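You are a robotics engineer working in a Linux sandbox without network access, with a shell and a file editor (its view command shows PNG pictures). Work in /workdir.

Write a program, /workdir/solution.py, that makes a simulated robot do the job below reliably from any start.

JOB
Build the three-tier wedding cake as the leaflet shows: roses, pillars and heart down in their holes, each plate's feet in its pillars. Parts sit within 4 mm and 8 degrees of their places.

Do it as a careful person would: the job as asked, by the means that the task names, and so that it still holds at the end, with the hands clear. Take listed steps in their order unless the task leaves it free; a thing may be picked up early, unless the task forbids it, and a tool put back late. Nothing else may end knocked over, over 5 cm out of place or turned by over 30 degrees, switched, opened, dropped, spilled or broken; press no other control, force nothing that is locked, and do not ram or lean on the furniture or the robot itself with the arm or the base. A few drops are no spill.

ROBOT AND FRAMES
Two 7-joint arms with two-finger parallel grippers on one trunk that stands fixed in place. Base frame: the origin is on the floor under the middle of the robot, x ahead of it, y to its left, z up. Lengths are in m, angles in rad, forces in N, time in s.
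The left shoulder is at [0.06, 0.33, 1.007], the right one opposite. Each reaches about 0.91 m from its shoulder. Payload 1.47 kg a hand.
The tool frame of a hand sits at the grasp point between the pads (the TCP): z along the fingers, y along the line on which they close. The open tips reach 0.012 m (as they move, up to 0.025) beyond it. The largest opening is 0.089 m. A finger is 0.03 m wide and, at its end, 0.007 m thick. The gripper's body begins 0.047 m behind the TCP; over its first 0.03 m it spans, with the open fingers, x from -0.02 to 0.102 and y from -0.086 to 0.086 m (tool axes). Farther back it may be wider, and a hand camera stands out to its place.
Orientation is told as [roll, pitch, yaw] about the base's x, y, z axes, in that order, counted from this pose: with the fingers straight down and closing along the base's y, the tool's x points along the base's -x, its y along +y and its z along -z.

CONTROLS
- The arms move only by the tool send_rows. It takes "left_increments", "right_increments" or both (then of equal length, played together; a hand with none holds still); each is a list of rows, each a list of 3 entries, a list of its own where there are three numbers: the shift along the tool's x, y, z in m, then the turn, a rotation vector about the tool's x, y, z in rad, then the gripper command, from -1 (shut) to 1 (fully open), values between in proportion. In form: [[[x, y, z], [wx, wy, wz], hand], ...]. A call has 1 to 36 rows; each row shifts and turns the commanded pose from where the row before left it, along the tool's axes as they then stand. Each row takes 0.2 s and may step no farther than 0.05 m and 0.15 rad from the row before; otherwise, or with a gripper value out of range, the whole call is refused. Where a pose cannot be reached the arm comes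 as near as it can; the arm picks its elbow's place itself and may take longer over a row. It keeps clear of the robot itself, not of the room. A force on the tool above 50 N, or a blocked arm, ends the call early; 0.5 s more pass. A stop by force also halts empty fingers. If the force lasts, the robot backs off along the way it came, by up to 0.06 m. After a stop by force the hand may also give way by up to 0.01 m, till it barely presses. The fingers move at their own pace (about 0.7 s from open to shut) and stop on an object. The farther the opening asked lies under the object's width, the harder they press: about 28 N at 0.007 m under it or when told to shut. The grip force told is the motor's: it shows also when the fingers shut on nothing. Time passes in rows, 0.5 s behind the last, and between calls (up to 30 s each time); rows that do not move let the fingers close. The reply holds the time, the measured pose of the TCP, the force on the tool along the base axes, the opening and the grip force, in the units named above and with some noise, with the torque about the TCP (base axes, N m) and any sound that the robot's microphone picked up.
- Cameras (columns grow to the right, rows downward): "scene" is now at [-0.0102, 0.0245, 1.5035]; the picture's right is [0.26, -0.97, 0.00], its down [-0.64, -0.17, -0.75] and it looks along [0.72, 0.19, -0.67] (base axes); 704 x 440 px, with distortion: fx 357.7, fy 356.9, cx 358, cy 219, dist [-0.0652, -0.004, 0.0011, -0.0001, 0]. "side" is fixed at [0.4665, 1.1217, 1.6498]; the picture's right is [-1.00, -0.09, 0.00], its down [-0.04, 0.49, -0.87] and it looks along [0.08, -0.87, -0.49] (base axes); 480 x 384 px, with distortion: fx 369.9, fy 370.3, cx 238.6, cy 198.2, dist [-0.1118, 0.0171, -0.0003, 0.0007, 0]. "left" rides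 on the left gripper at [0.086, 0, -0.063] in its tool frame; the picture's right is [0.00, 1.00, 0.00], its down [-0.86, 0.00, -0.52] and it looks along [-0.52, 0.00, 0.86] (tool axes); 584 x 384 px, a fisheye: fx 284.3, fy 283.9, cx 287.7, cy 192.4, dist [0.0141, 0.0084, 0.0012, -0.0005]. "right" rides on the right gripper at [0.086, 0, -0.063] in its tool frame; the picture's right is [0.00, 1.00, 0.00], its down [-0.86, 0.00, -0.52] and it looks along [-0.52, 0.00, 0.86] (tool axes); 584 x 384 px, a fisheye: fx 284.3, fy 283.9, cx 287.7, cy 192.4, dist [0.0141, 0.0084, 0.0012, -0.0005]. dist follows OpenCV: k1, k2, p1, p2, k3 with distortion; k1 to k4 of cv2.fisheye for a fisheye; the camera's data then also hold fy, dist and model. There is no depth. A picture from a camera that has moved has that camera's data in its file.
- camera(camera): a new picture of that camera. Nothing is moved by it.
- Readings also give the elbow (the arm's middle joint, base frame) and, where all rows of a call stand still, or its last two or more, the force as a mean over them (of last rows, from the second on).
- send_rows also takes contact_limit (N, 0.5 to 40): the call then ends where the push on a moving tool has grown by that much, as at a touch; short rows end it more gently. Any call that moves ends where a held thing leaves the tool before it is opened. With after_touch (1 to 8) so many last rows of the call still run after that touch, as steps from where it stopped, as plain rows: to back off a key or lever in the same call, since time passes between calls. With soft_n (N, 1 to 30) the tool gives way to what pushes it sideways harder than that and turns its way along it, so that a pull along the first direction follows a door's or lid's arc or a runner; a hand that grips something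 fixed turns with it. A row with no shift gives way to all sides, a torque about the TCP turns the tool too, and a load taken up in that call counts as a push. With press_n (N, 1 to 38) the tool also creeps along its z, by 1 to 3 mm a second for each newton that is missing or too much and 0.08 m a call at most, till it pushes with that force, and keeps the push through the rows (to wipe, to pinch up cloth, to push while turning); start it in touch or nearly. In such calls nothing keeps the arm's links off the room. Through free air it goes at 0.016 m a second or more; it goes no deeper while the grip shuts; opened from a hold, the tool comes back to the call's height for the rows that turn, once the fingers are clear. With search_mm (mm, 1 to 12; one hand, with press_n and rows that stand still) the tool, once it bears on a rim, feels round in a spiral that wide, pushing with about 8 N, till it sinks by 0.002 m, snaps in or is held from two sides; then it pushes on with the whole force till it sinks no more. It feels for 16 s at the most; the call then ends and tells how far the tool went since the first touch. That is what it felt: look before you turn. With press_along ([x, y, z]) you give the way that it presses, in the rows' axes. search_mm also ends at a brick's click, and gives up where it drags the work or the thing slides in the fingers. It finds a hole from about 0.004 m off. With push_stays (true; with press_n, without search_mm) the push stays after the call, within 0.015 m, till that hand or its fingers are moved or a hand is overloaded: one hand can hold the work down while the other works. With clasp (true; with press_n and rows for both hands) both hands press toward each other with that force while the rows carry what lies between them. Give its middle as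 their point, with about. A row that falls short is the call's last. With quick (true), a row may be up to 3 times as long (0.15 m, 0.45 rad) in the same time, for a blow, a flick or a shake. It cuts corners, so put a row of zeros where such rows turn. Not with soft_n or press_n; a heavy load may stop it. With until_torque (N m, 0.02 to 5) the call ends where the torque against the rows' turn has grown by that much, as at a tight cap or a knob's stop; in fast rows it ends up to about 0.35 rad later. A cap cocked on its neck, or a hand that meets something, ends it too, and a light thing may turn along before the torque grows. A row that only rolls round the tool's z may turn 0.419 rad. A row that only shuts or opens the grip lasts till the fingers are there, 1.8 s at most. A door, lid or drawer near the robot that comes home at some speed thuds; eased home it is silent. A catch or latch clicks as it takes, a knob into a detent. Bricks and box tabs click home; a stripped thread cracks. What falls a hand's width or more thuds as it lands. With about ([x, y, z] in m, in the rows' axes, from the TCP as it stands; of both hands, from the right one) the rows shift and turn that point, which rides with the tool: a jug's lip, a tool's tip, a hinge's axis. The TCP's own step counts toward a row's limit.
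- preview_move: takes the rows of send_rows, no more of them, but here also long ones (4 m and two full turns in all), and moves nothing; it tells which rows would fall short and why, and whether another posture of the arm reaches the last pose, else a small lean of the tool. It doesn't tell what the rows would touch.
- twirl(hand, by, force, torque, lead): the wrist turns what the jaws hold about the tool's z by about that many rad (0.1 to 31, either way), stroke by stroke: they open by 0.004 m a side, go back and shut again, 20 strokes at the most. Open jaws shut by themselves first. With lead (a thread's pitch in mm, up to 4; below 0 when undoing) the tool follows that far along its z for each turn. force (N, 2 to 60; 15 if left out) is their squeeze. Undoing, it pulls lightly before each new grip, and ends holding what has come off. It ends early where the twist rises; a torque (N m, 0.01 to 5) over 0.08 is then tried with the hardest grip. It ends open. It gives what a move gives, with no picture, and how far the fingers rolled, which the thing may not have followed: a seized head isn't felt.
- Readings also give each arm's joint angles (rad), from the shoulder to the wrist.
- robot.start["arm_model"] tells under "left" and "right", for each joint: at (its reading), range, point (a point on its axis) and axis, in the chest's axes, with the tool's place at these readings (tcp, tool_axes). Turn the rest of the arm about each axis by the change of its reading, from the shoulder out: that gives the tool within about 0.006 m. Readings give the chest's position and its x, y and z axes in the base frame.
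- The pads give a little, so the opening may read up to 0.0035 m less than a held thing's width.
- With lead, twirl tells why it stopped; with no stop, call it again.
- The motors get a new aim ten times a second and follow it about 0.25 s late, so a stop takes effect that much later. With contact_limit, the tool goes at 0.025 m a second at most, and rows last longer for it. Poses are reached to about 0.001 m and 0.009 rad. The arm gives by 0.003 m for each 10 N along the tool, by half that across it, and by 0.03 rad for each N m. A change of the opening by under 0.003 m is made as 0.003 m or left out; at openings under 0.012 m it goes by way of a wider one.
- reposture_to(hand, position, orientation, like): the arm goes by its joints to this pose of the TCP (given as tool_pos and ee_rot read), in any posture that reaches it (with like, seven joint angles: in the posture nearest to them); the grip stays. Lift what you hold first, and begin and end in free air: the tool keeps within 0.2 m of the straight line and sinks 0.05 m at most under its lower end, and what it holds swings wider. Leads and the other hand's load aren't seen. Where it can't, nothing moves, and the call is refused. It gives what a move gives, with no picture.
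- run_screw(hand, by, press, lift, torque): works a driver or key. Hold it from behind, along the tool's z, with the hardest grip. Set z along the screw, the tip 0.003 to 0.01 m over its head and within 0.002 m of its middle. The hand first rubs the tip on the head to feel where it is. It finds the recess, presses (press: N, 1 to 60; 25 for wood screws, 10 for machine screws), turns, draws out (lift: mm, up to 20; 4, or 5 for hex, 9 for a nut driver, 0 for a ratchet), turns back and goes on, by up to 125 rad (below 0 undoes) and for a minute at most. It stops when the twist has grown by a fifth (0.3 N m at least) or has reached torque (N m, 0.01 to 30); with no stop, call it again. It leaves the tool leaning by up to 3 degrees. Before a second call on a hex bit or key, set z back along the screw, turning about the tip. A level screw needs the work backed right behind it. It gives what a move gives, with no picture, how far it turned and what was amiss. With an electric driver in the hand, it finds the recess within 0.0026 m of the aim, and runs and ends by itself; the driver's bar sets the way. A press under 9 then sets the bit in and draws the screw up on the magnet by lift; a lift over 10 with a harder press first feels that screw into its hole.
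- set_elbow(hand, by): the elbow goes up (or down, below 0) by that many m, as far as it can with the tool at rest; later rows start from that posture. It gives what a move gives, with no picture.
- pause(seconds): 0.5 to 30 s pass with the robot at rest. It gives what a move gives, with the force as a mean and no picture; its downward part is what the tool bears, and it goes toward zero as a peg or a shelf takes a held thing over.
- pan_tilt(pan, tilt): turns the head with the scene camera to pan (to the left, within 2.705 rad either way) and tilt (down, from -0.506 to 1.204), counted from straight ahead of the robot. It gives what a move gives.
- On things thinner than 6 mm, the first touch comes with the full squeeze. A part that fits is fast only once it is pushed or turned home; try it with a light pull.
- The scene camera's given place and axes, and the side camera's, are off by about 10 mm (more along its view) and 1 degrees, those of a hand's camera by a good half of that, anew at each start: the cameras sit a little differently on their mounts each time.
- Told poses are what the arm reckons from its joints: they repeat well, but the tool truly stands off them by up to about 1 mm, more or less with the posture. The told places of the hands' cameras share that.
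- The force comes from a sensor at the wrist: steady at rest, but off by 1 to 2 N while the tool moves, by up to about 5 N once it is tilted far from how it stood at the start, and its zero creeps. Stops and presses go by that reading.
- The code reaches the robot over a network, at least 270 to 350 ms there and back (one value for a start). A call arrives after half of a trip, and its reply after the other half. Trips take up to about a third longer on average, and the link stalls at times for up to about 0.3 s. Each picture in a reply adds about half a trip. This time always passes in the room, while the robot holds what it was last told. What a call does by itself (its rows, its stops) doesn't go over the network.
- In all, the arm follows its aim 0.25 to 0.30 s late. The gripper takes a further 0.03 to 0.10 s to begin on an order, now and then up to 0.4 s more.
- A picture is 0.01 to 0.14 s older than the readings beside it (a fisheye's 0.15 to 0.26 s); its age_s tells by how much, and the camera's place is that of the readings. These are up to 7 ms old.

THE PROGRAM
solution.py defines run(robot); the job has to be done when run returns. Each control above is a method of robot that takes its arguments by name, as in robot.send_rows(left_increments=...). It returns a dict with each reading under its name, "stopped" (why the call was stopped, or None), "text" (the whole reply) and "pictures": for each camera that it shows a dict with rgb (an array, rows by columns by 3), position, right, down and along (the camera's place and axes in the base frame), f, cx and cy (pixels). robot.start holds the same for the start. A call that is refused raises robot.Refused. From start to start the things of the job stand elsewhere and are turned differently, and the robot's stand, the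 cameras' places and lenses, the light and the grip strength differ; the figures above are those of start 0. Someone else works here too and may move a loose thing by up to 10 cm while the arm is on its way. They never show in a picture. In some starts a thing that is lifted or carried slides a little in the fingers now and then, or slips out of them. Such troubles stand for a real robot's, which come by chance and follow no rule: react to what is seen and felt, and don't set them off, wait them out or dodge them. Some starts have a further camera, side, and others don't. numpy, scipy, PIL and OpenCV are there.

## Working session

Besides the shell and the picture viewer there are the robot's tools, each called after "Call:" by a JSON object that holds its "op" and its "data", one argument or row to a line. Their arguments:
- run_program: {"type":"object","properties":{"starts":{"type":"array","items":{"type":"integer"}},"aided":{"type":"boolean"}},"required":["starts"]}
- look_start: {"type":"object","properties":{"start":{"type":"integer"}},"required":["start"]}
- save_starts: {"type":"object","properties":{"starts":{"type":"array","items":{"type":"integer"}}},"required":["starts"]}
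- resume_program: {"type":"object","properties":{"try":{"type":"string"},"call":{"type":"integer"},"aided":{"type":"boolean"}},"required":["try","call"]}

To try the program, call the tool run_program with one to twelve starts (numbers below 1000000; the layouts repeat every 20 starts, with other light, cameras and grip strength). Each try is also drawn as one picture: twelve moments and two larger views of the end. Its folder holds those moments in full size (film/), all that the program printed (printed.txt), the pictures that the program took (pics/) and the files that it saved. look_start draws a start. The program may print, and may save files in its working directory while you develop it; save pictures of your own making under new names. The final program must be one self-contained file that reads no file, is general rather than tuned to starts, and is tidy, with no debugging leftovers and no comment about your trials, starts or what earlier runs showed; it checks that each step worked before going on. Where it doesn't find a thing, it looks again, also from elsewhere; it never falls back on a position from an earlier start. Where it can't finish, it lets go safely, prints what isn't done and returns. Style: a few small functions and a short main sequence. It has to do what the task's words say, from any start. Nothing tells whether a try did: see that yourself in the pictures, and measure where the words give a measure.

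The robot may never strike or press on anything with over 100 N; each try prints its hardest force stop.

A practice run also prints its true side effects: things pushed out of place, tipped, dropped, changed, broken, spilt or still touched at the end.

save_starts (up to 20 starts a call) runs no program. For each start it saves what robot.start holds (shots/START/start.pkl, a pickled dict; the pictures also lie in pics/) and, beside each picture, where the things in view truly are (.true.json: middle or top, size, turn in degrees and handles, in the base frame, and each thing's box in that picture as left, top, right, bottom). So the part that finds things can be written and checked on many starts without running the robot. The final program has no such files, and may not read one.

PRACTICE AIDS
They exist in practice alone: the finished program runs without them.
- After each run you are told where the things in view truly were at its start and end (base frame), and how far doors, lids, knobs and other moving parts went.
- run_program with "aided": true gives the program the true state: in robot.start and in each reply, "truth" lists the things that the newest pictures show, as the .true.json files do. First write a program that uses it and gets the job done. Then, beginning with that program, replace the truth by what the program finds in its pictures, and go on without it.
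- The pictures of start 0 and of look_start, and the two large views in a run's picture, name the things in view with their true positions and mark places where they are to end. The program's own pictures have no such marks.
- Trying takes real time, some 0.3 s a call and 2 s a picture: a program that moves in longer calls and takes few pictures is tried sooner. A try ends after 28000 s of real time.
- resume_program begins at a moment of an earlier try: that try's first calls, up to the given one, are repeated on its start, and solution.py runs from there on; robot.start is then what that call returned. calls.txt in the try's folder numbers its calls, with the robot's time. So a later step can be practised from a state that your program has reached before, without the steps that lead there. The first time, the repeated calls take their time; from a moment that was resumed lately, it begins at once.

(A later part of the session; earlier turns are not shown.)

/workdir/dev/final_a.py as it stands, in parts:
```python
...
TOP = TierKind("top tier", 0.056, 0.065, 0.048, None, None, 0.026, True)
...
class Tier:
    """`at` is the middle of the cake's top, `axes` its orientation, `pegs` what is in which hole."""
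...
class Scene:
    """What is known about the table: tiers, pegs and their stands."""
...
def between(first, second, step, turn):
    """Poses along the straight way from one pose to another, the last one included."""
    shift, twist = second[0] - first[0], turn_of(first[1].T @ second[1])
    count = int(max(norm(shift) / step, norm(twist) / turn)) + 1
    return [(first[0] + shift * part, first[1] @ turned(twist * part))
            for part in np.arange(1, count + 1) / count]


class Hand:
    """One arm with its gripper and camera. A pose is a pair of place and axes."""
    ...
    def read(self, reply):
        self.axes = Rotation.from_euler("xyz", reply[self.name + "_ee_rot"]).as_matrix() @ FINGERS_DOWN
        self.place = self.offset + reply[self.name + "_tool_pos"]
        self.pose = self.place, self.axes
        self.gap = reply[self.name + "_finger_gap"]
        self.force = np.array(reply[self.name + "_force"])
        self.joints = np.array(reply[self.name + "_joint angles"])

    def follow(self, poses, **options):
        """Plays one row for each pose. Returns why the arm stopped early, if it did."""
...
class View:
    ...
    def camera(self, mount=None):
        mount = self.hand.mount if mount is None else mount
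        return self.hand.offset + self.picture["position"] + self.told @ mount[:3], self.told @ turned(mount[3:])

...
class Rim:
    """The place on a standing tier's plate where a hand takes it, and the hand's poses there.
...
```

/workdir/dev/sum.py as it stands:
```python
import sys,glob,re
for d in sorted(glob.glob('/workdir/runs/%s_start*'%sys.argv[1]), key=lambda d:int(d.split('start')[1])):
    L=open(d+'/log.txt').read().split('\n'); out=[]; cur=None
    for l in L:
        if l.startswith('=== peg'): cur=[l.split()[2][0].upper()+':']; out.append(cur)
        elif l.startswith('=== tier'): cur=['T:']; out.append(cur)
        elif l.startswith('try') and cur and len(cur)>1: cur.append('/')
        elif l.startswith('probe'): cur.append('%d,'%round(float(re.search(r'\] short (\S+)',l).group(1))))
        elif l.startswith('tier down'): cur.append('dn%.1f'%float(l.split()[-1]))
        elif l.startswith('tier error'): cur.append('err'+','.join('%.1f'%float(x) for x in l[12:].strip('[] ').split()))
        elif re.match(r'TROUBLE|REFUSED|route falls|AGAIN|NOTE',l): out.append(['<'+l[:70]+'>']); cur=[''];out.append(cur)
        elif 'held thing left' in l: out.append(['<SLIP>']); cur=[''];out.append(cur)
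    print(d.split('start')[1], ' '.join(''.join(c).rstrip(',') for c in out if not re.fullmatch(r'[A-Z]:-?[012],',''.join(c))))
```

```bash
cd /workdir && cp dev/final_a.py solution.py; python dev/sum.py 038 | cut -c1-500; awk '/=== tier top/{f=1} f' runs/038_start88883/log.txt | grep -v "^left\|reposture" | head -75 | sed 's/ q \[[^]]*\]//' | cut -c1-190
```

```text
88883 P:12,0 R:20,/12,0 L:18,0 T:dn-1.6err-0.0,0.1,-1.4 Y: <REFUSED reposture (0.6, 0.7)> 0 T:dn-2.4err-0.4,-0.5,-0.0
=== tier top tier
right rows 1 at [ 0.7085 -0.248   0.887 ] err [0.2625 0.36   0.1446] F [-0.7 -1.2  0.6] gap 0.0377 t 690.5 G 0.1 
right rows 1 at [ 0.7085 -0.248   0.887 ] err [0.1313 0.18   0.0723] F [-0.8 -1.1  0.6] gap 0.0 t 692.1 G 22.8 
   picture 95 left
sockets 0.8334 [-1.8 -0.3 46. ]
   picture 96 right
garland 0.0027 0.7408
measured top tier [ 0.8284 -0.2335  0.819 ] [ 0.      0.     -1.1031] 1 0.0
right rows 1 at [ 0.7085 -0.248   0.887 ] err [0.1313 0.18   0.0723] F [-0.7 -1.1  0.7] gap 0.0267 t 700.9 G 0.0 
right rows 1 at [ 0.849  -0.3257  0.8718] err [-0.325   1.1335  0.6736] F [-1.  -1.   0.4] gap 0.0267 t 707.0 G 0.1 
right rows 7 at [ 0.8496 -0.3275  0.772 ] err [ 0.275  -0.6665  0.8736] F [-0.7 -1.1  0.8] gap 0.0267 t 709.4 G 0.1 
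right rows 10 at [ 0.8357 -0.3044  0.7723] err [ 0.6828 -0.4638  1.1736] F [-0.8 -0.8  1.3] gap 0.0267 t 712.3 G 0.1 
   picture 97 right
right rows 1 at [ 0.8376 -0.3065  0.7759] err [ 2.2414 -2.3319  4.1868] F [ 1.6 -2.2  4.7] gap 0.0081 t 714.4 G 27.8 
right rows 12 at [ 0.8299 -0.303   0.7932] err [-0.1133 -0.4529 -0.5744] F [-0.8 -0.4  0.4] gap 0.0041 t 717.7 G 26.3 
right rows 8 at [ 0.8296 -0.3081  0.8146] err [ 0.2224 -0.6398 -0.3875] F [-1.  -1.3 -0.9] gap 0.0041 t 720.2 G 25.7 
right rows 33 at [ 0.7834 -0.0531  1.0181] err [-0.003   0.1725 -0.6935] F [-1.  -1.1 -0.9] gap 0.0041 t 728.1 G 26.0 
   picture 98 right
   picture 99 left
garland 0.0019 6.6405
measured top tier [0.7668 0.0247 1.0721] [0.     0.     4.6605] 1 0.0
  held [-72.  -54.3  33.4]
right rows 6 at [ 0.7828 -0.0504  1.0063] err [-0.6919  0.2467 -1.0355] F [-1.1 -1.1 -1. ] gap 0.0041 t 731.3 G 26.3 
   picture 100 left
garland 0.0024 -0.5091
measured top tier [0.7752 0.0285 1.0603] [ 0.      0.     -2.4891] 1 0.0
  held [-71.8 -54.2  33.2]
right rows 1 at [ 0.7843 -0.0504  1.0073] err [-0.3249 -0.0504 -0.2053] F [-0.9 -1.1 -0.9] gap 0.0041 t 732.9 G 25.7 
right rows 16 at [ 0.785 -0.05   0.993] err [0.5375 0.3748 0.5974] F [-1.9 -0.6  1.5] gap 0.0041 t 737.9 G 26.0 
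tier down -2.4026
right rows 1 at [ 0.7853 -0.0508  0.9919] err [ 0.8375 -0.4252 -0.5026] F [-0.8 -1.   0.6] gap 0.0139 t 739.1 G 0.1 
   picture 101 left
garland 0.0024 -0.1214
measured top tier [0.7756 0.0281 1.049 ] [ 0.      0.     -2.1014] 1 0.0
tier error [-0.4086 -0.4928 -0.0001]
right rows 7 at [ 0.7903 -0.1001  0.992 ] err [-0.3048 -0.1039 -0.4026] F [-1.1 -1.2  0.5] gap 0.0139 t 742.0 G 0.1 
   picture 102 left
garland 0.0024 0.0569
measured top tier [0.7754 0.0281 1.049 ] [ 0.      0.     -2.0445] 1 0.0
CHECKPOINT top tier 742.0
=== peg heart [ 0.6895 -0.1365  0.761 ] -> [0.7756 0.0281 1.049 ]
plan right [57.      0.     -2.1014] 0.298 0.5005
right rows 2 at [ 0.7394 -0.1303  0.9922] err [ 0.3888  0.6318 -0.0013] F [-0.8 -1.2  0.6] gap 0.0139 t 748.6 G 0.0 
right rows 3 at [ 0.6958 -0.1375  0.853 ] err [0.0792 0.283  0.0127] F [-0.6 -1.2  0.6] gap 0.0139 t 757.7 G 0.0 
right rows 1 at [ 0.6958 -0.1375  0.853 ] err [0.0396 0.1415 0.0064] F [-0.6 -1.2  0.7] gap 0.0609 t 759.2 G 0.1 
   picture 103 right
blob heart 0.1971 [ 3.1853  3.3327 -0.    ]
right rows 7 at [ 0.6827 -0.1302  0.8076] err [ 0.4892 -0.3562  0.6127] F [-0.3 -1.   0.7] gap 0.0609 t 762.1 G 0.0 
right rows 1 at [ 0.6826 -0.13    0.8075] err [0.1446 0.0219 0.2064] F [-0.8 -1.   0.6] gap 0.0525 t 764.0 G 28.2 
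   picture 104 right
right rows 4 at [ 0.6822 -0.1301  0.8399] err [-0.2554 -0.0781  0.6064] F [-0.7 -1.1  0.3] gap 0.0525 t 766.2 G 27.8 
right rows 2 at [ 0.6259 -0.1083  0.8683] err [-0.1866  0.8578 -1.2968] F [-0.5 -1.1  0.4] gap 0.0525 t 768.5 G 27.8 
right rows 2 at [0.6904 0.0312 1.1277] err [ 0.4728 -0.0234  0.2195] F [-0.9 -1.   0.7] gap 0.0525 t 771.7 G 27.8 
   picture 105 right
refresh 1 [ 0.9512 -0.4703  0.0047] -2.1014 [-0.  0.]
right rows 6 at [0.7656 0.0287 1.1208] err [-0.2279  0.697   0.3148] F [-0.6 -1.2  0.5] gap 0.0525 t 774.4 G 28.5 
try [ 0. -0.  0.]
right rows 18 at [0.7665 0.0279 1.0939] err [ 0.6721 -0.103  -0.5852] F [-0.8 -1.1  0.4] gap 0.0525 t 778.9 G 27.9 
probe heart [0. 0. 0.] short -1.5852 [-0.2  0.1 -0.1]
right rows 1 at [0.7666 0.0276 1.0942] err [ 0.7721 -0.403  -0.2852] F [-0.8 -1.   0.7] gap 0.0609 t 780.2 G 0.0 
right rows 6 at [0.7828 0.0261 1.1401] err [ 0.1172 -0.0502 -0.892 ] F [-0.8 -1.3  0.5] gap 0.0609 t 782.5 G 0.0 
   picture 106 right
blob heart 0.171 [ 2.3208 -0.1888 -0.    ]
CHECKPOINT heart 782.5
right rows 1 at [0.7836 0.026  1.1401] err [ 0.8586 -0.1251 -0.446 ] F [-0.6 -1.   0.5] gap 0.0708 t 785.7 G 0.1 
right rows 4 at [0.75   0.0279 1.162 ] err [ 0.7861  0.5346 -0.3261] F [-0.8 -1.1  0.2] gap 0.0708 t 787.4 G 0.1 
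right rows 2 at [0.6906 0.0291 1.1623] err [ 0.9509 -0.7821  0.137 ] F [-0.5 -1.6  0.4] gap 0.0708 t 788.9 G 0.0 
right rows 2 at [ 0.6595 -0.4704  0.9383] err [-0.4754 -0.3505  0.3127] F [-0.7 -0.9  0.5] gap 0.0708 t 794.1 G 0.1 
```

```bash
cd /workdir && for d in runs/032_start* runs/038_start*; do echo -n "$d "; grep "held" $d/log.txt | tr -d '\n'; echo; done
cat dev/final_a.py > dev/probe1.py; cat >> dev/probe1.py <<'E'


def tell(robot, hand, tag):
    r = robot.camera(camera="right")
    for t in r.get("truth", []):
        if t["name"].startswith("top"):
            print(tag, t["centre"], t["yaw"], t["tilt"], "in tool", (hand.axes.T @ (np.array(t["centre"]) - hand.place) * 1e3).round(1), "gap", hand.gap, "F", hand.force)
            return
    print(tag, "not listed", hand.gap, hand.force)


def run(robot):
    scene = Scene()
    hand = Hand.__new__(Hand)
    hand.robot, hand.name, hand.scene, hand.offset, hand.side = robot, "right", scene, np.zeros(3), -1
    hand.read(robot.pause(seconds=0.5)); hand.goal, hand.opening = hand.pose, 0.0
    rim = Rim(hand, Tier(TOP, [0.83, -0.23, 0.819], 0))
    a, b = rim.pose(tip=rim.tipped), rim.pose(under=-0.05)
    goal = hand.place + b[0] - a[0], b[1]
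    tell(robot, hand, "tipped")
    for i, pose in enumerate(between(hand.goal, goal, 0.004, 0.04)):
        print(hand.follow([pose])); tell(robot, hand, i)
    robot.camera(camera="scene")
E
cp dev/probe1.py solution.py
```

```text
runs/032_start60   held [-76.8  55.9  60.6]  held [-77.3  55.5  60.5]  held [-70.3 -53.8  35.7]  held [-70.1 -54.1  35.7]
runs/032_start63   held [-72.4  55.3  64.8]  held [-72.2  54.9  65. ]  held [-69.  -54.1  38.9]  held [-68.  -54.1  38.4]
runs/032_start64   held [-74.2  55.   63.9]  held [-74.5  54.9  64. ]  held [-70.7 -54.4  39.2]  held [-70.2 -53.9  39.4]
runs/032_start65   held [-77.4  55.5  58.9]  held [-77.4  55.9  58.6]  held [-68.5 -54.1  34.6]  held [-68.8 -54.1  34.5]
runs/032_start66   held [-76.3  56.1  62.3]  held [-77.   56.2  62.8]  held [-69.  -53.6  38.9]  held [-69.1 -53.9  38. ]
runs/032_start67   held [-74.9  56.1  62.1]  held [-74.7  56.   62.3]  held [-70.8 -54.2  40.2]  held [-70.3 -54.   40.3]
runs/032_start68   held [-75.2  55.3  60. ]  held [-75.4  55.   60.1]  held [-69.1 -54.2  35.4]  held [-69.  -53.8  35.7]
runs/032_start69   held [-78.5  55.2  59.2]  held [-78.8  54.7  59.4]  held [-70.6 -54.1  35.3]  held [-70.  -53.9  35.3]
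runs/038_start88883   held [-77.1  56.2  60.4]  held [-78.2  55.4  60.3]  held [-72.  -54.3  33.4]  held [-71.8 -54.2  33.2]
```

Call:
{"op": "resume_program", "data": {
  "try": "037_start88883",
  "call": 395,
  "aided": true
}}

```text
start 88883: the program ran to its end; ended at 714 s after 19 calls; force stops 0; side effects: none; picture: runs/039_start88883/film.png
truly, at the start (base frame, m): bottom cake tier middle [0.776, 0.03, 0.779], turned -92.0 degrees; pink sugar rose middle [0.614, -0.37, 0.762], turned -92.0 degrees; pink sugar rose middle [0.615, -0.31, 0.762], turned -92.0 degrees; pink sugar rose middle [0.617, -0.25, 0.762], turned -92.0 degrees; pink sugar rose middle [0.619, -0.19, 0.762], turned -92.0 degrees; large red sugar rose middle [0.621, -0.13, 0.765], turned -92.0 degrees; long pillar middle [0.686, 0.208, 0.783], turned -92.0 degrees; long pillar middle [0.688, 0.27, 0.783], turned -92.0 degrees; long pillar middle [0.69, 0.332, 0.783], turned -92.0 degrees; long pillar middle [0.692, 0.394, 0.783], turned -92.0 degrees; middle cake tier middle [0.829, 0.294, 0.79], turned -92.0 degrees; small yellow sugar rose middle [0.684, -0.372, 0.76], turned -92.0 degrees; small yellow sugar rose middle [0.685, -0.312, 0.76], turned -92.0 degrees; small yellow sugar rose middle [0.687, -0.252, 0.76], turned -92.0 degrees; small yellow sugar rose middle [0.689, -0.192, 0.76], turned -92.0 degrees; short pillar middle [0.621, 0.21, 0.773], turned -92.0 degrees
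truly, at the end (base frame, m): bottom cake tier middle [0.776, 0.03, 0.779], turned -92.0 degrees; pink sugar rose middle [0.698, 0.033, 0.822], turned -57.0 degrees; pink sugar rose middle [0.774, -0.048, 0.822], turned -72.0 degrees; pink sugar rose middle [0.779, 0.11, 0.822], turned -69.0 degrees; pink sugar rose middle [0.856, 0.028, 0.822], turned -82.0 degrees; large red sugar rose middle [0.776, 0.03, 0.825], turned -85.0 degrees; long pillar middle [0.812, -0.008, 0.843], turned -104.0 degrees; long pillar middle [0.814, 0.066, 0.843], turned -98.0 degrees; long pillar middle [0.739, -0.006, 0.843], turned -123.0 degrees; long pillar middle [0.741, 0.068, 0.843], turned -124.0 degrees; middle cake tier middle [0.776, 0.03, 0.913], turned -92.0 degrees; small yellow sugar rose middle [0.725, 0.032, 0.945], turned -59.0 degrees; small yellow sugar rose middle [0.775, -0.022, 0.945], turned -70.0 degrees; small yellow sugar rose middle [0.778, 0.082, 0.945], turned -70.0 degrees; small yellow sugar rose middle [0.828, 0.029, 0.945], turned -91.0 degrees; short pillar middle [0.801, 0.003, 0.958], turned -84.0 degrees
tipped not listed 0.0041 [-0.7 -0.8  0.2]
None
0 not listed 0.0041 [-0.8 -1.1 -0.9]
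None
1 not listed 0.0041 [-0.8 -1.  -1.1]
None
2 not listed 0.0041 [-0.7 -0.9 -1. ]
stopped in row 1 (right hand): the held thing left the tool; the commanded pose is now the measured one
3 not listed 0.0 [-0.8 -1.2  0.5]
stopped in row 1 (right hand): the held thing left the tool; the commanded pose is now the measured one
4 not listed 0.0 [-0.7 -1.2  0.4]
None
5 not listed 0.0 [-0.7 -1.2  0.3]
None
6 not listed 0.0 [-0.7 -1.1  0.6]
None
7 not listed 0.0 [-0.8 -1.   0.5]
```

```bash
cd /workdir && cp dev/final_a.py solution.py; ls runs | tail -2; ls runs/039_start88883/pics | grep png | tr '\n' ' '
```

```text
038_start88883
039_start88883
448_right.png 450_right.png 452_right.png 455_right.png 457_right.png 459_right.png 461_right.png 463_right.png 465_right.png 466_scene.png 
```

```bash
cd /workdir && python - <<'E'
import cv2,numpy as np
d='runs/039_start88883/pics/'
ims=[cv2.imread(d+'%d_right.png'%n)[90:384,100:584] for n in (448,450,452,455,457,459)]
ims=[cv2.resize(np.clip(i*1.3,0,255).astype(np.uint8),None,fx=1.0,fy=1.0) for i in ims]
cv2.imwrite('dev/m.png',np.vstack([np.hstack(ims[:3]),np.hstack(ims[3:])]))
E
```

```text
(no output)
```

View /workdir/dev/m.png

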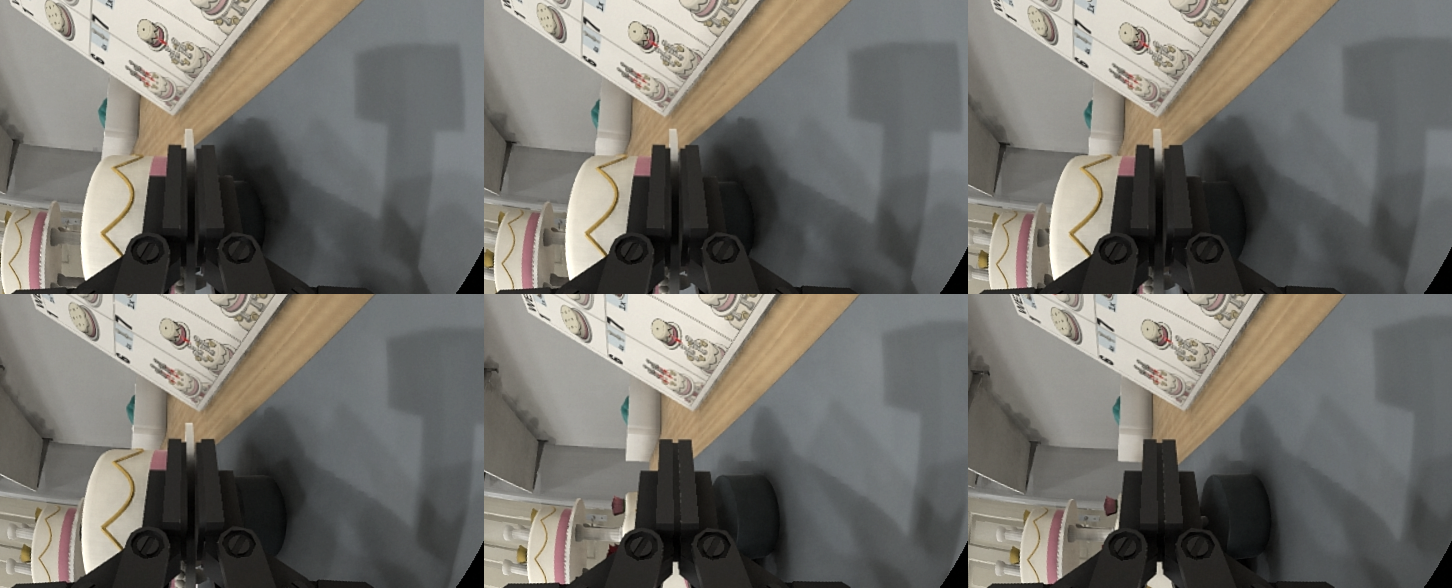

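```bash
cd /workdir && python - <<'E'
import cv2,numpy as np
d='runs/037_start88883/pics/'
def g(p,b): 
    im=cv2.imread(p); x0,y0,x1,y1=b
    return cv2.resize(np.clip(im[y0:y1,x0:x1]*1.4,0,255).astype(np.uint8),(480,360),interpolation=cv2.INTER_CUBIC)
ims=[g('runs/039_start88883/pics/466_scene.png',(300,110,540,290)),g(d+'437_right.png',(100,40,500,340)),g(d+'479_right.png',(60,40,460,340)),g(d+'490_right.png',(100,40,500,340)),g(d+'532_right.png',(60,40,460,340)),g(d+'535_right.png',(100,40,500,340))]
cv2.imwrite('dev/m.png',np.vstack([np.hstack(ims[:3]),np.hstack(ims[3:])]))
E
sed -n '440,462p' runs/037_start88883/calls.txt | paste - - - -
```

```text
440 772.0 s reposture_to	441 773.7 s reposture_to	442 774.8 s send_rows	443 777.1 s send_rows
444 780.0 s send_rows	445 781.3 s send_rows	446 784.6 s send_rows	447 786.5 s send_rows
448 787.8 s send_rows	449 791.1 s send_rows	450 793.2 s send_rows	451 794.5 s send_rows
452 796.5 s send_rows	453 799.3 s reposture_to	454 801.2 s send_rows	455 802.5 s send_rows
456 804.2 s send_rows	457 806.0 s reposture_to	458 808.0 s reposture_to	459 809.1 s send_rows
460 810.3 s send_rows	461 811.8 s send_rows	462 813.6 s reposture_to	
```

View /workdir/dev/m.png

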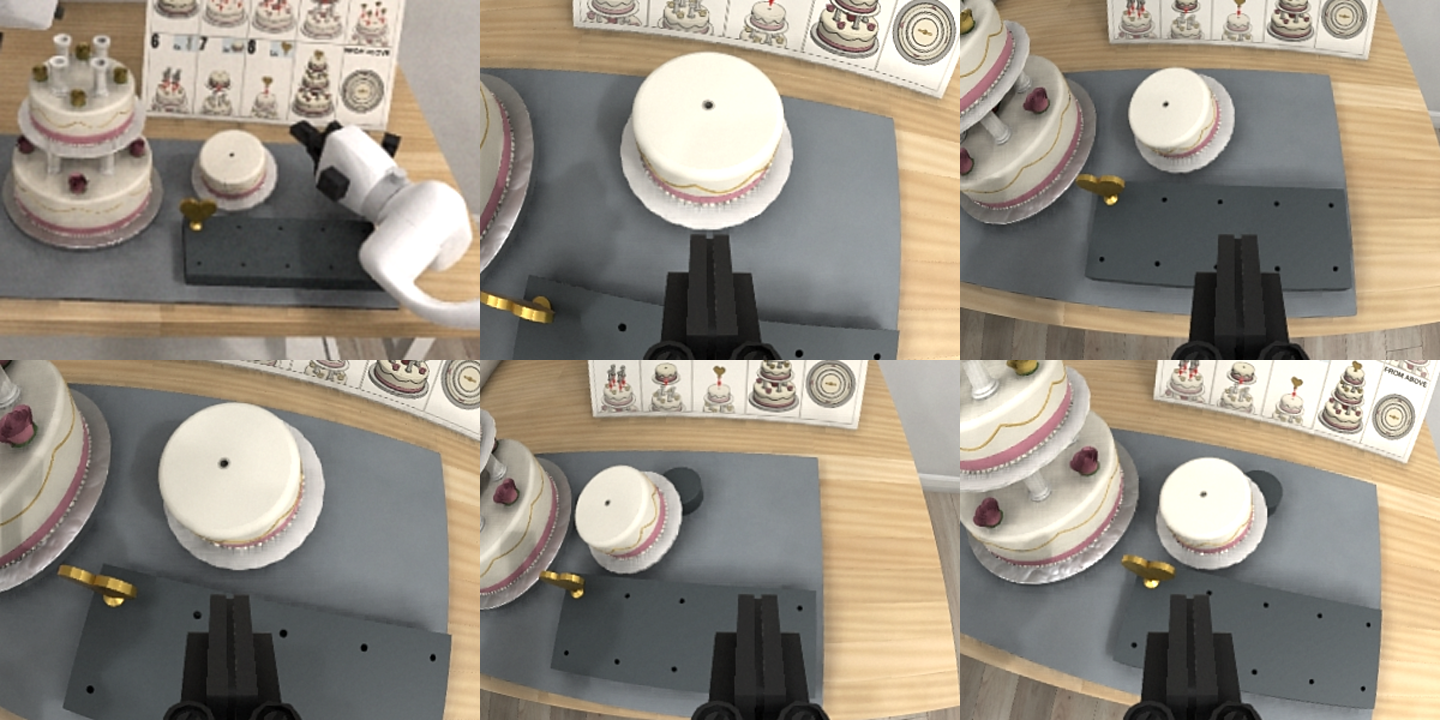

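```bash
cd /workdir && ls && md5sum solution.py dev/final_a.py && wc -l src/*.py solution.py && ls dev && ls runs 2>/dev/null | tail -30
```

```text
dev
mk.sh
pics
runs
shots
solution.py
src
start0
83eefe57e8d4de407ca77748c4e88081  solution.py
83eefe57e8d4de407ca77748c4e88081  dev/final_a.py
   150 src/a_model.py
   251 src/b_hand.py
   294 src/c_sight.py
   280 src/d_work.py
   257 src/e_tier.py
    67 src/x1.py
    45 src/x2.py
    85 src/x3.py
    85 src/x4.py
    13 src/x5.py
    39 src/z_dev.py
  1197 solution.py
  2763 total
base.py
bite.py
cam.py
ends.py
final_a.py
fix18l.npy
fix18r.npy
lg.sh
m.png
m2.png
measure.py
mont.py
off.py
off2.py
plan.py
probe1.py
probes.py
q5.py
res.py
sc.py
show.py
slide.py
src_025
src_031
sum.py
t.py
t1.py
t10.py
t11.py
t12.py
t13.py
t14.py
t15.py
t2.py
t3.py
t4.py
t5.py
t6.py
t7.py
t8.py
t9.py
u1.py
u2.py
u3.py
031_start28
031_start51
031_start54
031_start56
031_start57
031_start62
032_start60
032_start63
032_start64
032_start65
032_start66
032_start67
032_start68
032_start69
033_start67
034_start64
035_start67
036_start64
037_start17321
037_start250442
037_start3029
037_start40206
037_start4100
037_start512348
037_start6125
037_start731904
037_start88883
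037_start999107
038_start88883
039_start88883
```

```bash
cd /workdir && cat src/e_tier.py
```

```text
# ---------------------------------------------------------------- tiers

SLOWLY = dict(step=0.004, turn=0.04)
HOVER = 0.012  # how far over its seat a tier is lined up


class Rim:
    """The place on a standing tier's plate where a hand takes it, and the hand's poses there.

    The riser is so low that the hand has to come in steeply, with the fingers passing beside the cake.
    """

    BITE = 0.027  # how far the lower finger's inner edge reaches past the rim
    STEEP, GAP = radians(34), 0.0267
    LEAN = radians(16.5)  # of a tier that rests on its riser's edge and the mat

    def __init__(self, hand, tier):
        self.side, self.heading = hand.side, -hand.side * radians(32)
        plate, cake = tier.kind.plate, tier.kind.cake + 0.0024
        reach = self.BITE * np.cos(self.STEEP) + self.GAP * np.sin(self.STEEP)
        slant = np.arccos((plate ** 2 + reach ** 2 - cake ** 2) / (2 * plate * reach))
        self.inward = level(self.heading - self.side * slant)
        self.beside = level(self.heading - self.side * np.pi / 2)
        self.span = plate + tier.kind.riser - 0.003
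        self.edge = tier.at - tier.kind.height * UP + (self.span - plate) * self.inward + 0.002 * self.beside
        self.tipped = np.arcsin(0.026 / self.span)
        self.leaning = self.span - 2 * plate + RISER_HEIGHT / np.sin(self.LEAN)
        self.slide = self.push = self.swing = 0.0  # of the plate, and of the fingers on the plate

    def pose(self, gap=PLATE_THICKNESS, pitch=0.0, tip=0.0, under=0.0):
        """The lower finger under the rim, with the plate tipped over the riser's far edge."""
        tipped = turned(np.cross(UP, self.inward) * tip)
        rim = self.edge - (self.span - self.slide - self.push) * tipped @ self.inward - under * UP
        axes = tipped @ aim(self.heading - self.side * self.swing, np.pi / 2 - pitch, -self.side * np.pi / 2)
        return rim - axes @ [-FINGER_HALF_WIDTH, -self.side * gap / 2, tip_length(gap) - self.BITE], axes


def watch(hand, target):
    """Takes up a pose that shows a tier's top at this place."""
    hand.travel(facing(target, aim(hand.heading_to(target), radians(52)), 0.21, up=13))
    hand.set_gap(0.0)


def measure_tier(view, tier, loose=False):
    """A tier's pose from a view of it. Only a loose one may lean or stand at another height."""
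    rough = search_tier(view, tier.kind, grid(tier.at, 0.11, 0.001), tier.yaw) if tier.kind.pillars else None
    if rough:
        tier = shifted(tier, np.r_[(rough.at - tier.at) * [1, 1, loose], 0, 0, rough.yaw - tier.yaw])
    rise, lean = (0.005, 0.05) if loose and rough else (0.0002, 1e-4)
    for within in (0.007 if rough else 0.02, 0.004):
        sightings = sight_holes(view, tier, within)
        if not sightings:
            raise Trouble(f"the {tier.kind.name} is not where it should be")
        tier = fit_tier(tier, sightings, np.array([0.01, 0.01, rise, lean, lean, 0.05]))
    if not tier.kind.pillars:
        tier.axes = turned((garland_yaw(view, tier) - tier.yaw) * UP) @ tier.axes
    log("measured", tier.kind.name, tier.at, np.degrees(turn_of(tier.axes)), len(sightings), abs(misfit(tier, sightings)).max())  # DEV
    return tier


def measure_sockets(view, below, pillar):
    """The middle of the four pillars' tops."""
    shifts = grid(pillar.height * UP, 0.026, 0.0003)
    score = np.mean([socket_score(view, pillar, hole + shifts) for hole in below.pillar_holes()], axis=0)
    value, shift = peak(score * (norm(shifts[..., :2], axis=-1) < 0.01), shifts)
    log("sockets", value, shift * 1e3)  # DEV
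    if value < 0.35:
        raise Trouble(f"the {pillar.name}s are not where they should be")
    return below.at + shift


def reach_rim(hand, rim):
    """Brings the fingers over and under the rim."""
    place, axes = rim.pose(rim.GAP, rim.STEEP, under=0.0015)
    outside = place - 0.027 * rim.beside
    hand.set_gap(rim.GAP)
    hand.travel((outside + 0.1 * UP, axes))
    hand.move((outside, axes), step=0.015)
    hand.move((place, axes), step=0.003)
    hand.look()  # DEV


def slide_tier(hand, rim, lean):
    """Slides the tipped tier over its riser's edge till it leans on the mat, or back again."""
    for part, tip in ((0.5, radians(15)), (1.0, rim.LEAN) if lean else (0.0, rim.tipped)):
        rim.slide = part * rim.leaning
        hand.move(rim.pose(tip=tip), **SLOWLY)


def deepen_bite(hand, rim):
    """Takes the leaning tier's rim again over its whole width, till a trial lift leaves it firm."""
    for push in (0.008, 0.011, 0.014):
        poses = []
        for rim.push, rim.swing in np.linspace((rim.push, rim.swing), (push, radians(12)), 4):
            poses.append(rim.pose(0.012, radians(3), rim.LEAN, under=0.0025))
        hand.opening = 0.012
        hand.move(*poses, step=0.002, turn=0.025)
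        hand.opening = 0.0
        hand.move(rim.pose(tip=rim.LEAN))
        hand.move(rim.pose(tip=radians(9), under=-0.02), **SLOWLY)
        log("NOTE bite", push, hand.gap) if push > 0.008 or hand.gap > 0.0042 else None  # DEV
        if hand.gap < 0.0044:
            return
        hand.move(rim.pose(tip=rim.LEAN), **SLOWLY)


def lift_tier(hand, tier, rim):
    """Pinches the rim, tips the tier up and lifts it level. Returns where it is likely to be then."""
    hand.set_gap(0.0)
    hand.move(rim.pose(tip=rim.tipped), **SLOWLY)
    if tier.kind is MIDDLE:
        slide_tier(hand, rim, lean=True)
        deepen_bite(hand, rim)
    hand.move(rim.pose(under=-0.05), **SLOWLY)
    if not 0.002 < hand.gap < 0.0052:
        hand.look()  # DEV
        hand.move(rim.pose(tip=rim.LEAN if rim.slide else rim.tipped), **SLOWLY)
        raise Trouble(f"the {tier.kind.name} is not held firmly")
    lifted = Tier(tier.kind, tier.at + (rim.slide + rim.push + 0.008) * rim.inward + 0.05 * UP,
                  tier.yaw + hand.side * radians(6))
    radius, height = tier.kind.plate, tier.kind.height
    outline = box_points((-radius, radius), (-radius, radius), (-height - FOOT_LENGTH, -height))
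    outline = lifted.at + outline[norm(outline[:, :2], axis=1) < radius + 0.005]
    hand.load, hand.load_points = tier, (outline - hand.place) @ hand.axes
    return lifted


def put_back(hand, rim):
    """Stands the tier on its riser again and draws the fingers out."""
    if hand.load:
        hand.carry(rim.pose(under=-0.05))
        hand.move(rim.pose(tip=rim.LEAN if rim.slide else rim.tipped), **SLOWLY)
    if rim.slide:
        rim.push = 0.004
        slide_tier(hand, rim, lean=False)
    hand.release(rim.GAP)
    hand.move(rim.pose(rim.GAP, rim.STEEP), **SLOWLY)
    hand.move((hand.goal[0] - 0.03 * rim.inward, hand.goal[1]), step=0.006)


def bringing(hand, tier, goal, rise):
    """The hand's pose that brings the tier it holds to so far over a goal."""
    turn = goal.axes @ tier.axes.T
    return goal.at + rise * UP - turn @ (tier.at - hand.goal[0]), turn @ hand.goal[1]


def hover_tier(hand, helper, goal, over_hand):
    """Steers the held tier to just over a goal by the other hand's camera.

    A single hole doesn't tell its height; that is taken to be `over_hand` above the hand's.
    """
    for _ in range(2):
        expected = Tier(goal.kind, np.r_[goal.at[:2], hand.place[2] + over_hand], goal.yaw)
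        seen = measure_tier(helper.look(), expected, loose=True)
        log("  held", (hand.axes.T @ (seen.at - hand.place) * 1e3).round(1))  # DEV
        hand.move(bringing(hand, seen, goal, HOVER), step=0.004, turn=0.02)


def seat_tier(hand, helper, lifted, goal):
    """Lowers the held tier's feet into the sockets and lets go. Returns the tier as it is seen then."""
    hand.carry(bringing(hand, lifted, goal, 2 * HOVER))
    hand.look()  # DEV
    over_hand = goal.kind.height - PLATE_THICKNESS / 2
    for offset in probe_offsets()[:1] + probe_offsets()[:13]:
        hover_tier(hand, helper, shifted(goal, np.r_[offset, 0, 0, 0]), over_hand)
        hovering = hand.goal
        hand.follow(between(hovering, hand.raised(-HOVER - 0.003), 0.001, 1), contact_limit=4)
        short = hand.place[2] - hovering[0][2] + HOVER
        log("tier down", short * 1e3)  # DEV
        if short < FOOT_LENGTH / 2:
            hand.set_gap(0.014)
            seen = measure_tier(helper.look(), goal, loose=True)
            log("tier error", (seen.at - goal.at) * 1e3)  # DEV
            if norm(seen.at - goal.at) < 0.0035 and norm(turn_of(seen.axes @ goal.axes.T)[:2]) < radians(1.5):
                return seen
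            hand.set_gap(0.0)
        elif short > FOOT_LENGTH - 0.001:  # the feet stand on the pillars' rims, which tells their height
            over_hand -= min(short - FOOT_LENGTH - 0.0005, 0.003)
        hand.move(hovering, **SLOWLY)
    raise Trouble(f"the {goal.kind.name}'s feet did not go into the pillars")


def place_tier(hands, tier, below, pillar):
    """Stands a tier on the pillars of the one below, or else back on its riser."""
    if tier.placed:
        return
    log("=== tier", tier.kind.name)  # DEV
    hand, helper = nearer_first(hands, tier.at)
    watch(hand, tier.at)
    watch(helper, below.at + (pillar.height + tier.kind.height - 0.005) * UP)
    goal = Tier(tier.kind, measure_sockets(helper.look(), below, pillar) + tier.kind.height * UP, below.yaw)
    tier.settle(measure_tier(hand.look(), tier))
    rim = Rim(hand, tier)
    reach_rim(hand, rim)
    try:
        seen = seat_tier(hand, helper, lift_tier(hand, tier, rim), goal)
    except Trouble:
        put_back(hand, rim)
        raise
    tier.settle(seen)
    tier.at[2], tier.placed = goal.at[2], True
    hand.release(0.014)
    outward = level(bearing(hand.place - tier.at))
    hand.move((hand.goal[0] + 0.05 * outward, hand.goal[1]), step=0.008)
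    if norm(measure_tier(helper.look(), tier, loose=True).at - tier.at) > 0.004:
        raise Trouble(f"the {tier.kind.name} shifted as the hand left it")
    checkpoint(hands, tier.kind.name)  # DEV


# ---------------------------------------------------------------- the job

ATTEMPTS = 6


def build(hands, scene):
    """The leaflet's steps in their order. Steps that are done already are passed over."""
    bottom, middle, top = (scene.tiers[kind] for kind in (BOTTOM, MIDDLE, TOP))
    fill_holes(hands, bottom, {0: RED, 1: PINK, 2: PINK, 3: PINK, 4: PINK})
    fill_holes(hands, bottom, dict.fromkeys(range(5, 9), LONG))
    place_tier(hands, middle, bottom, LONG)
    fill_holes(hands, middle, dict.fromkeys(range(4), YELLOW))
    fill_holes(hands, middle, dict.fromkeys(range(4, 8), SHORT))
    place_tier(hands, top, middle, SHORT)
    fill_holes(hands, top, {0: HEART})


def withdraw(robot, hands):
    """Opens the fingers a little and takes both hands away."""
    for hand in hands:
        with suppress(Trouble, robot.Refused):
            hand.release(max(hand.opening, hand.gap + 0.01))
            hand.rest(back_out=0.04)


def report(scene):
    undone = [f"{scene.left_over(kind)} x {kind.name}" for kind in PEG_KINDS if scene.left_over(kind)]
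    undone += [kind.name for kind in (MIDDLE, TOP) if not scene.is_placed(kind)]
    print("Not in place: " + ", ".join(undone) if undone else "The cake is built.")


def run(robot):
    if RESUME: return run_resumed(robot)  # DEV
    scene = Scene()
    hands = [Hand(robot, name, scene) for name in ("left", "right")]
    for attempt in range(ATTEMPTS):
        try:
            survey(hands, scene, attempt)
            build(hands, scene)
            break
        except (Trouble, robot.Refused) as trouble:
            print("Trouble:", trouble)
            log("TROUBLE", trouble)  # DEV
            for hand in hands: hand.look()  # DEV
            robot.camera(camera="scene")  # DEV
        finally:
            withdraw(robot, hands)
    report(scene)
```

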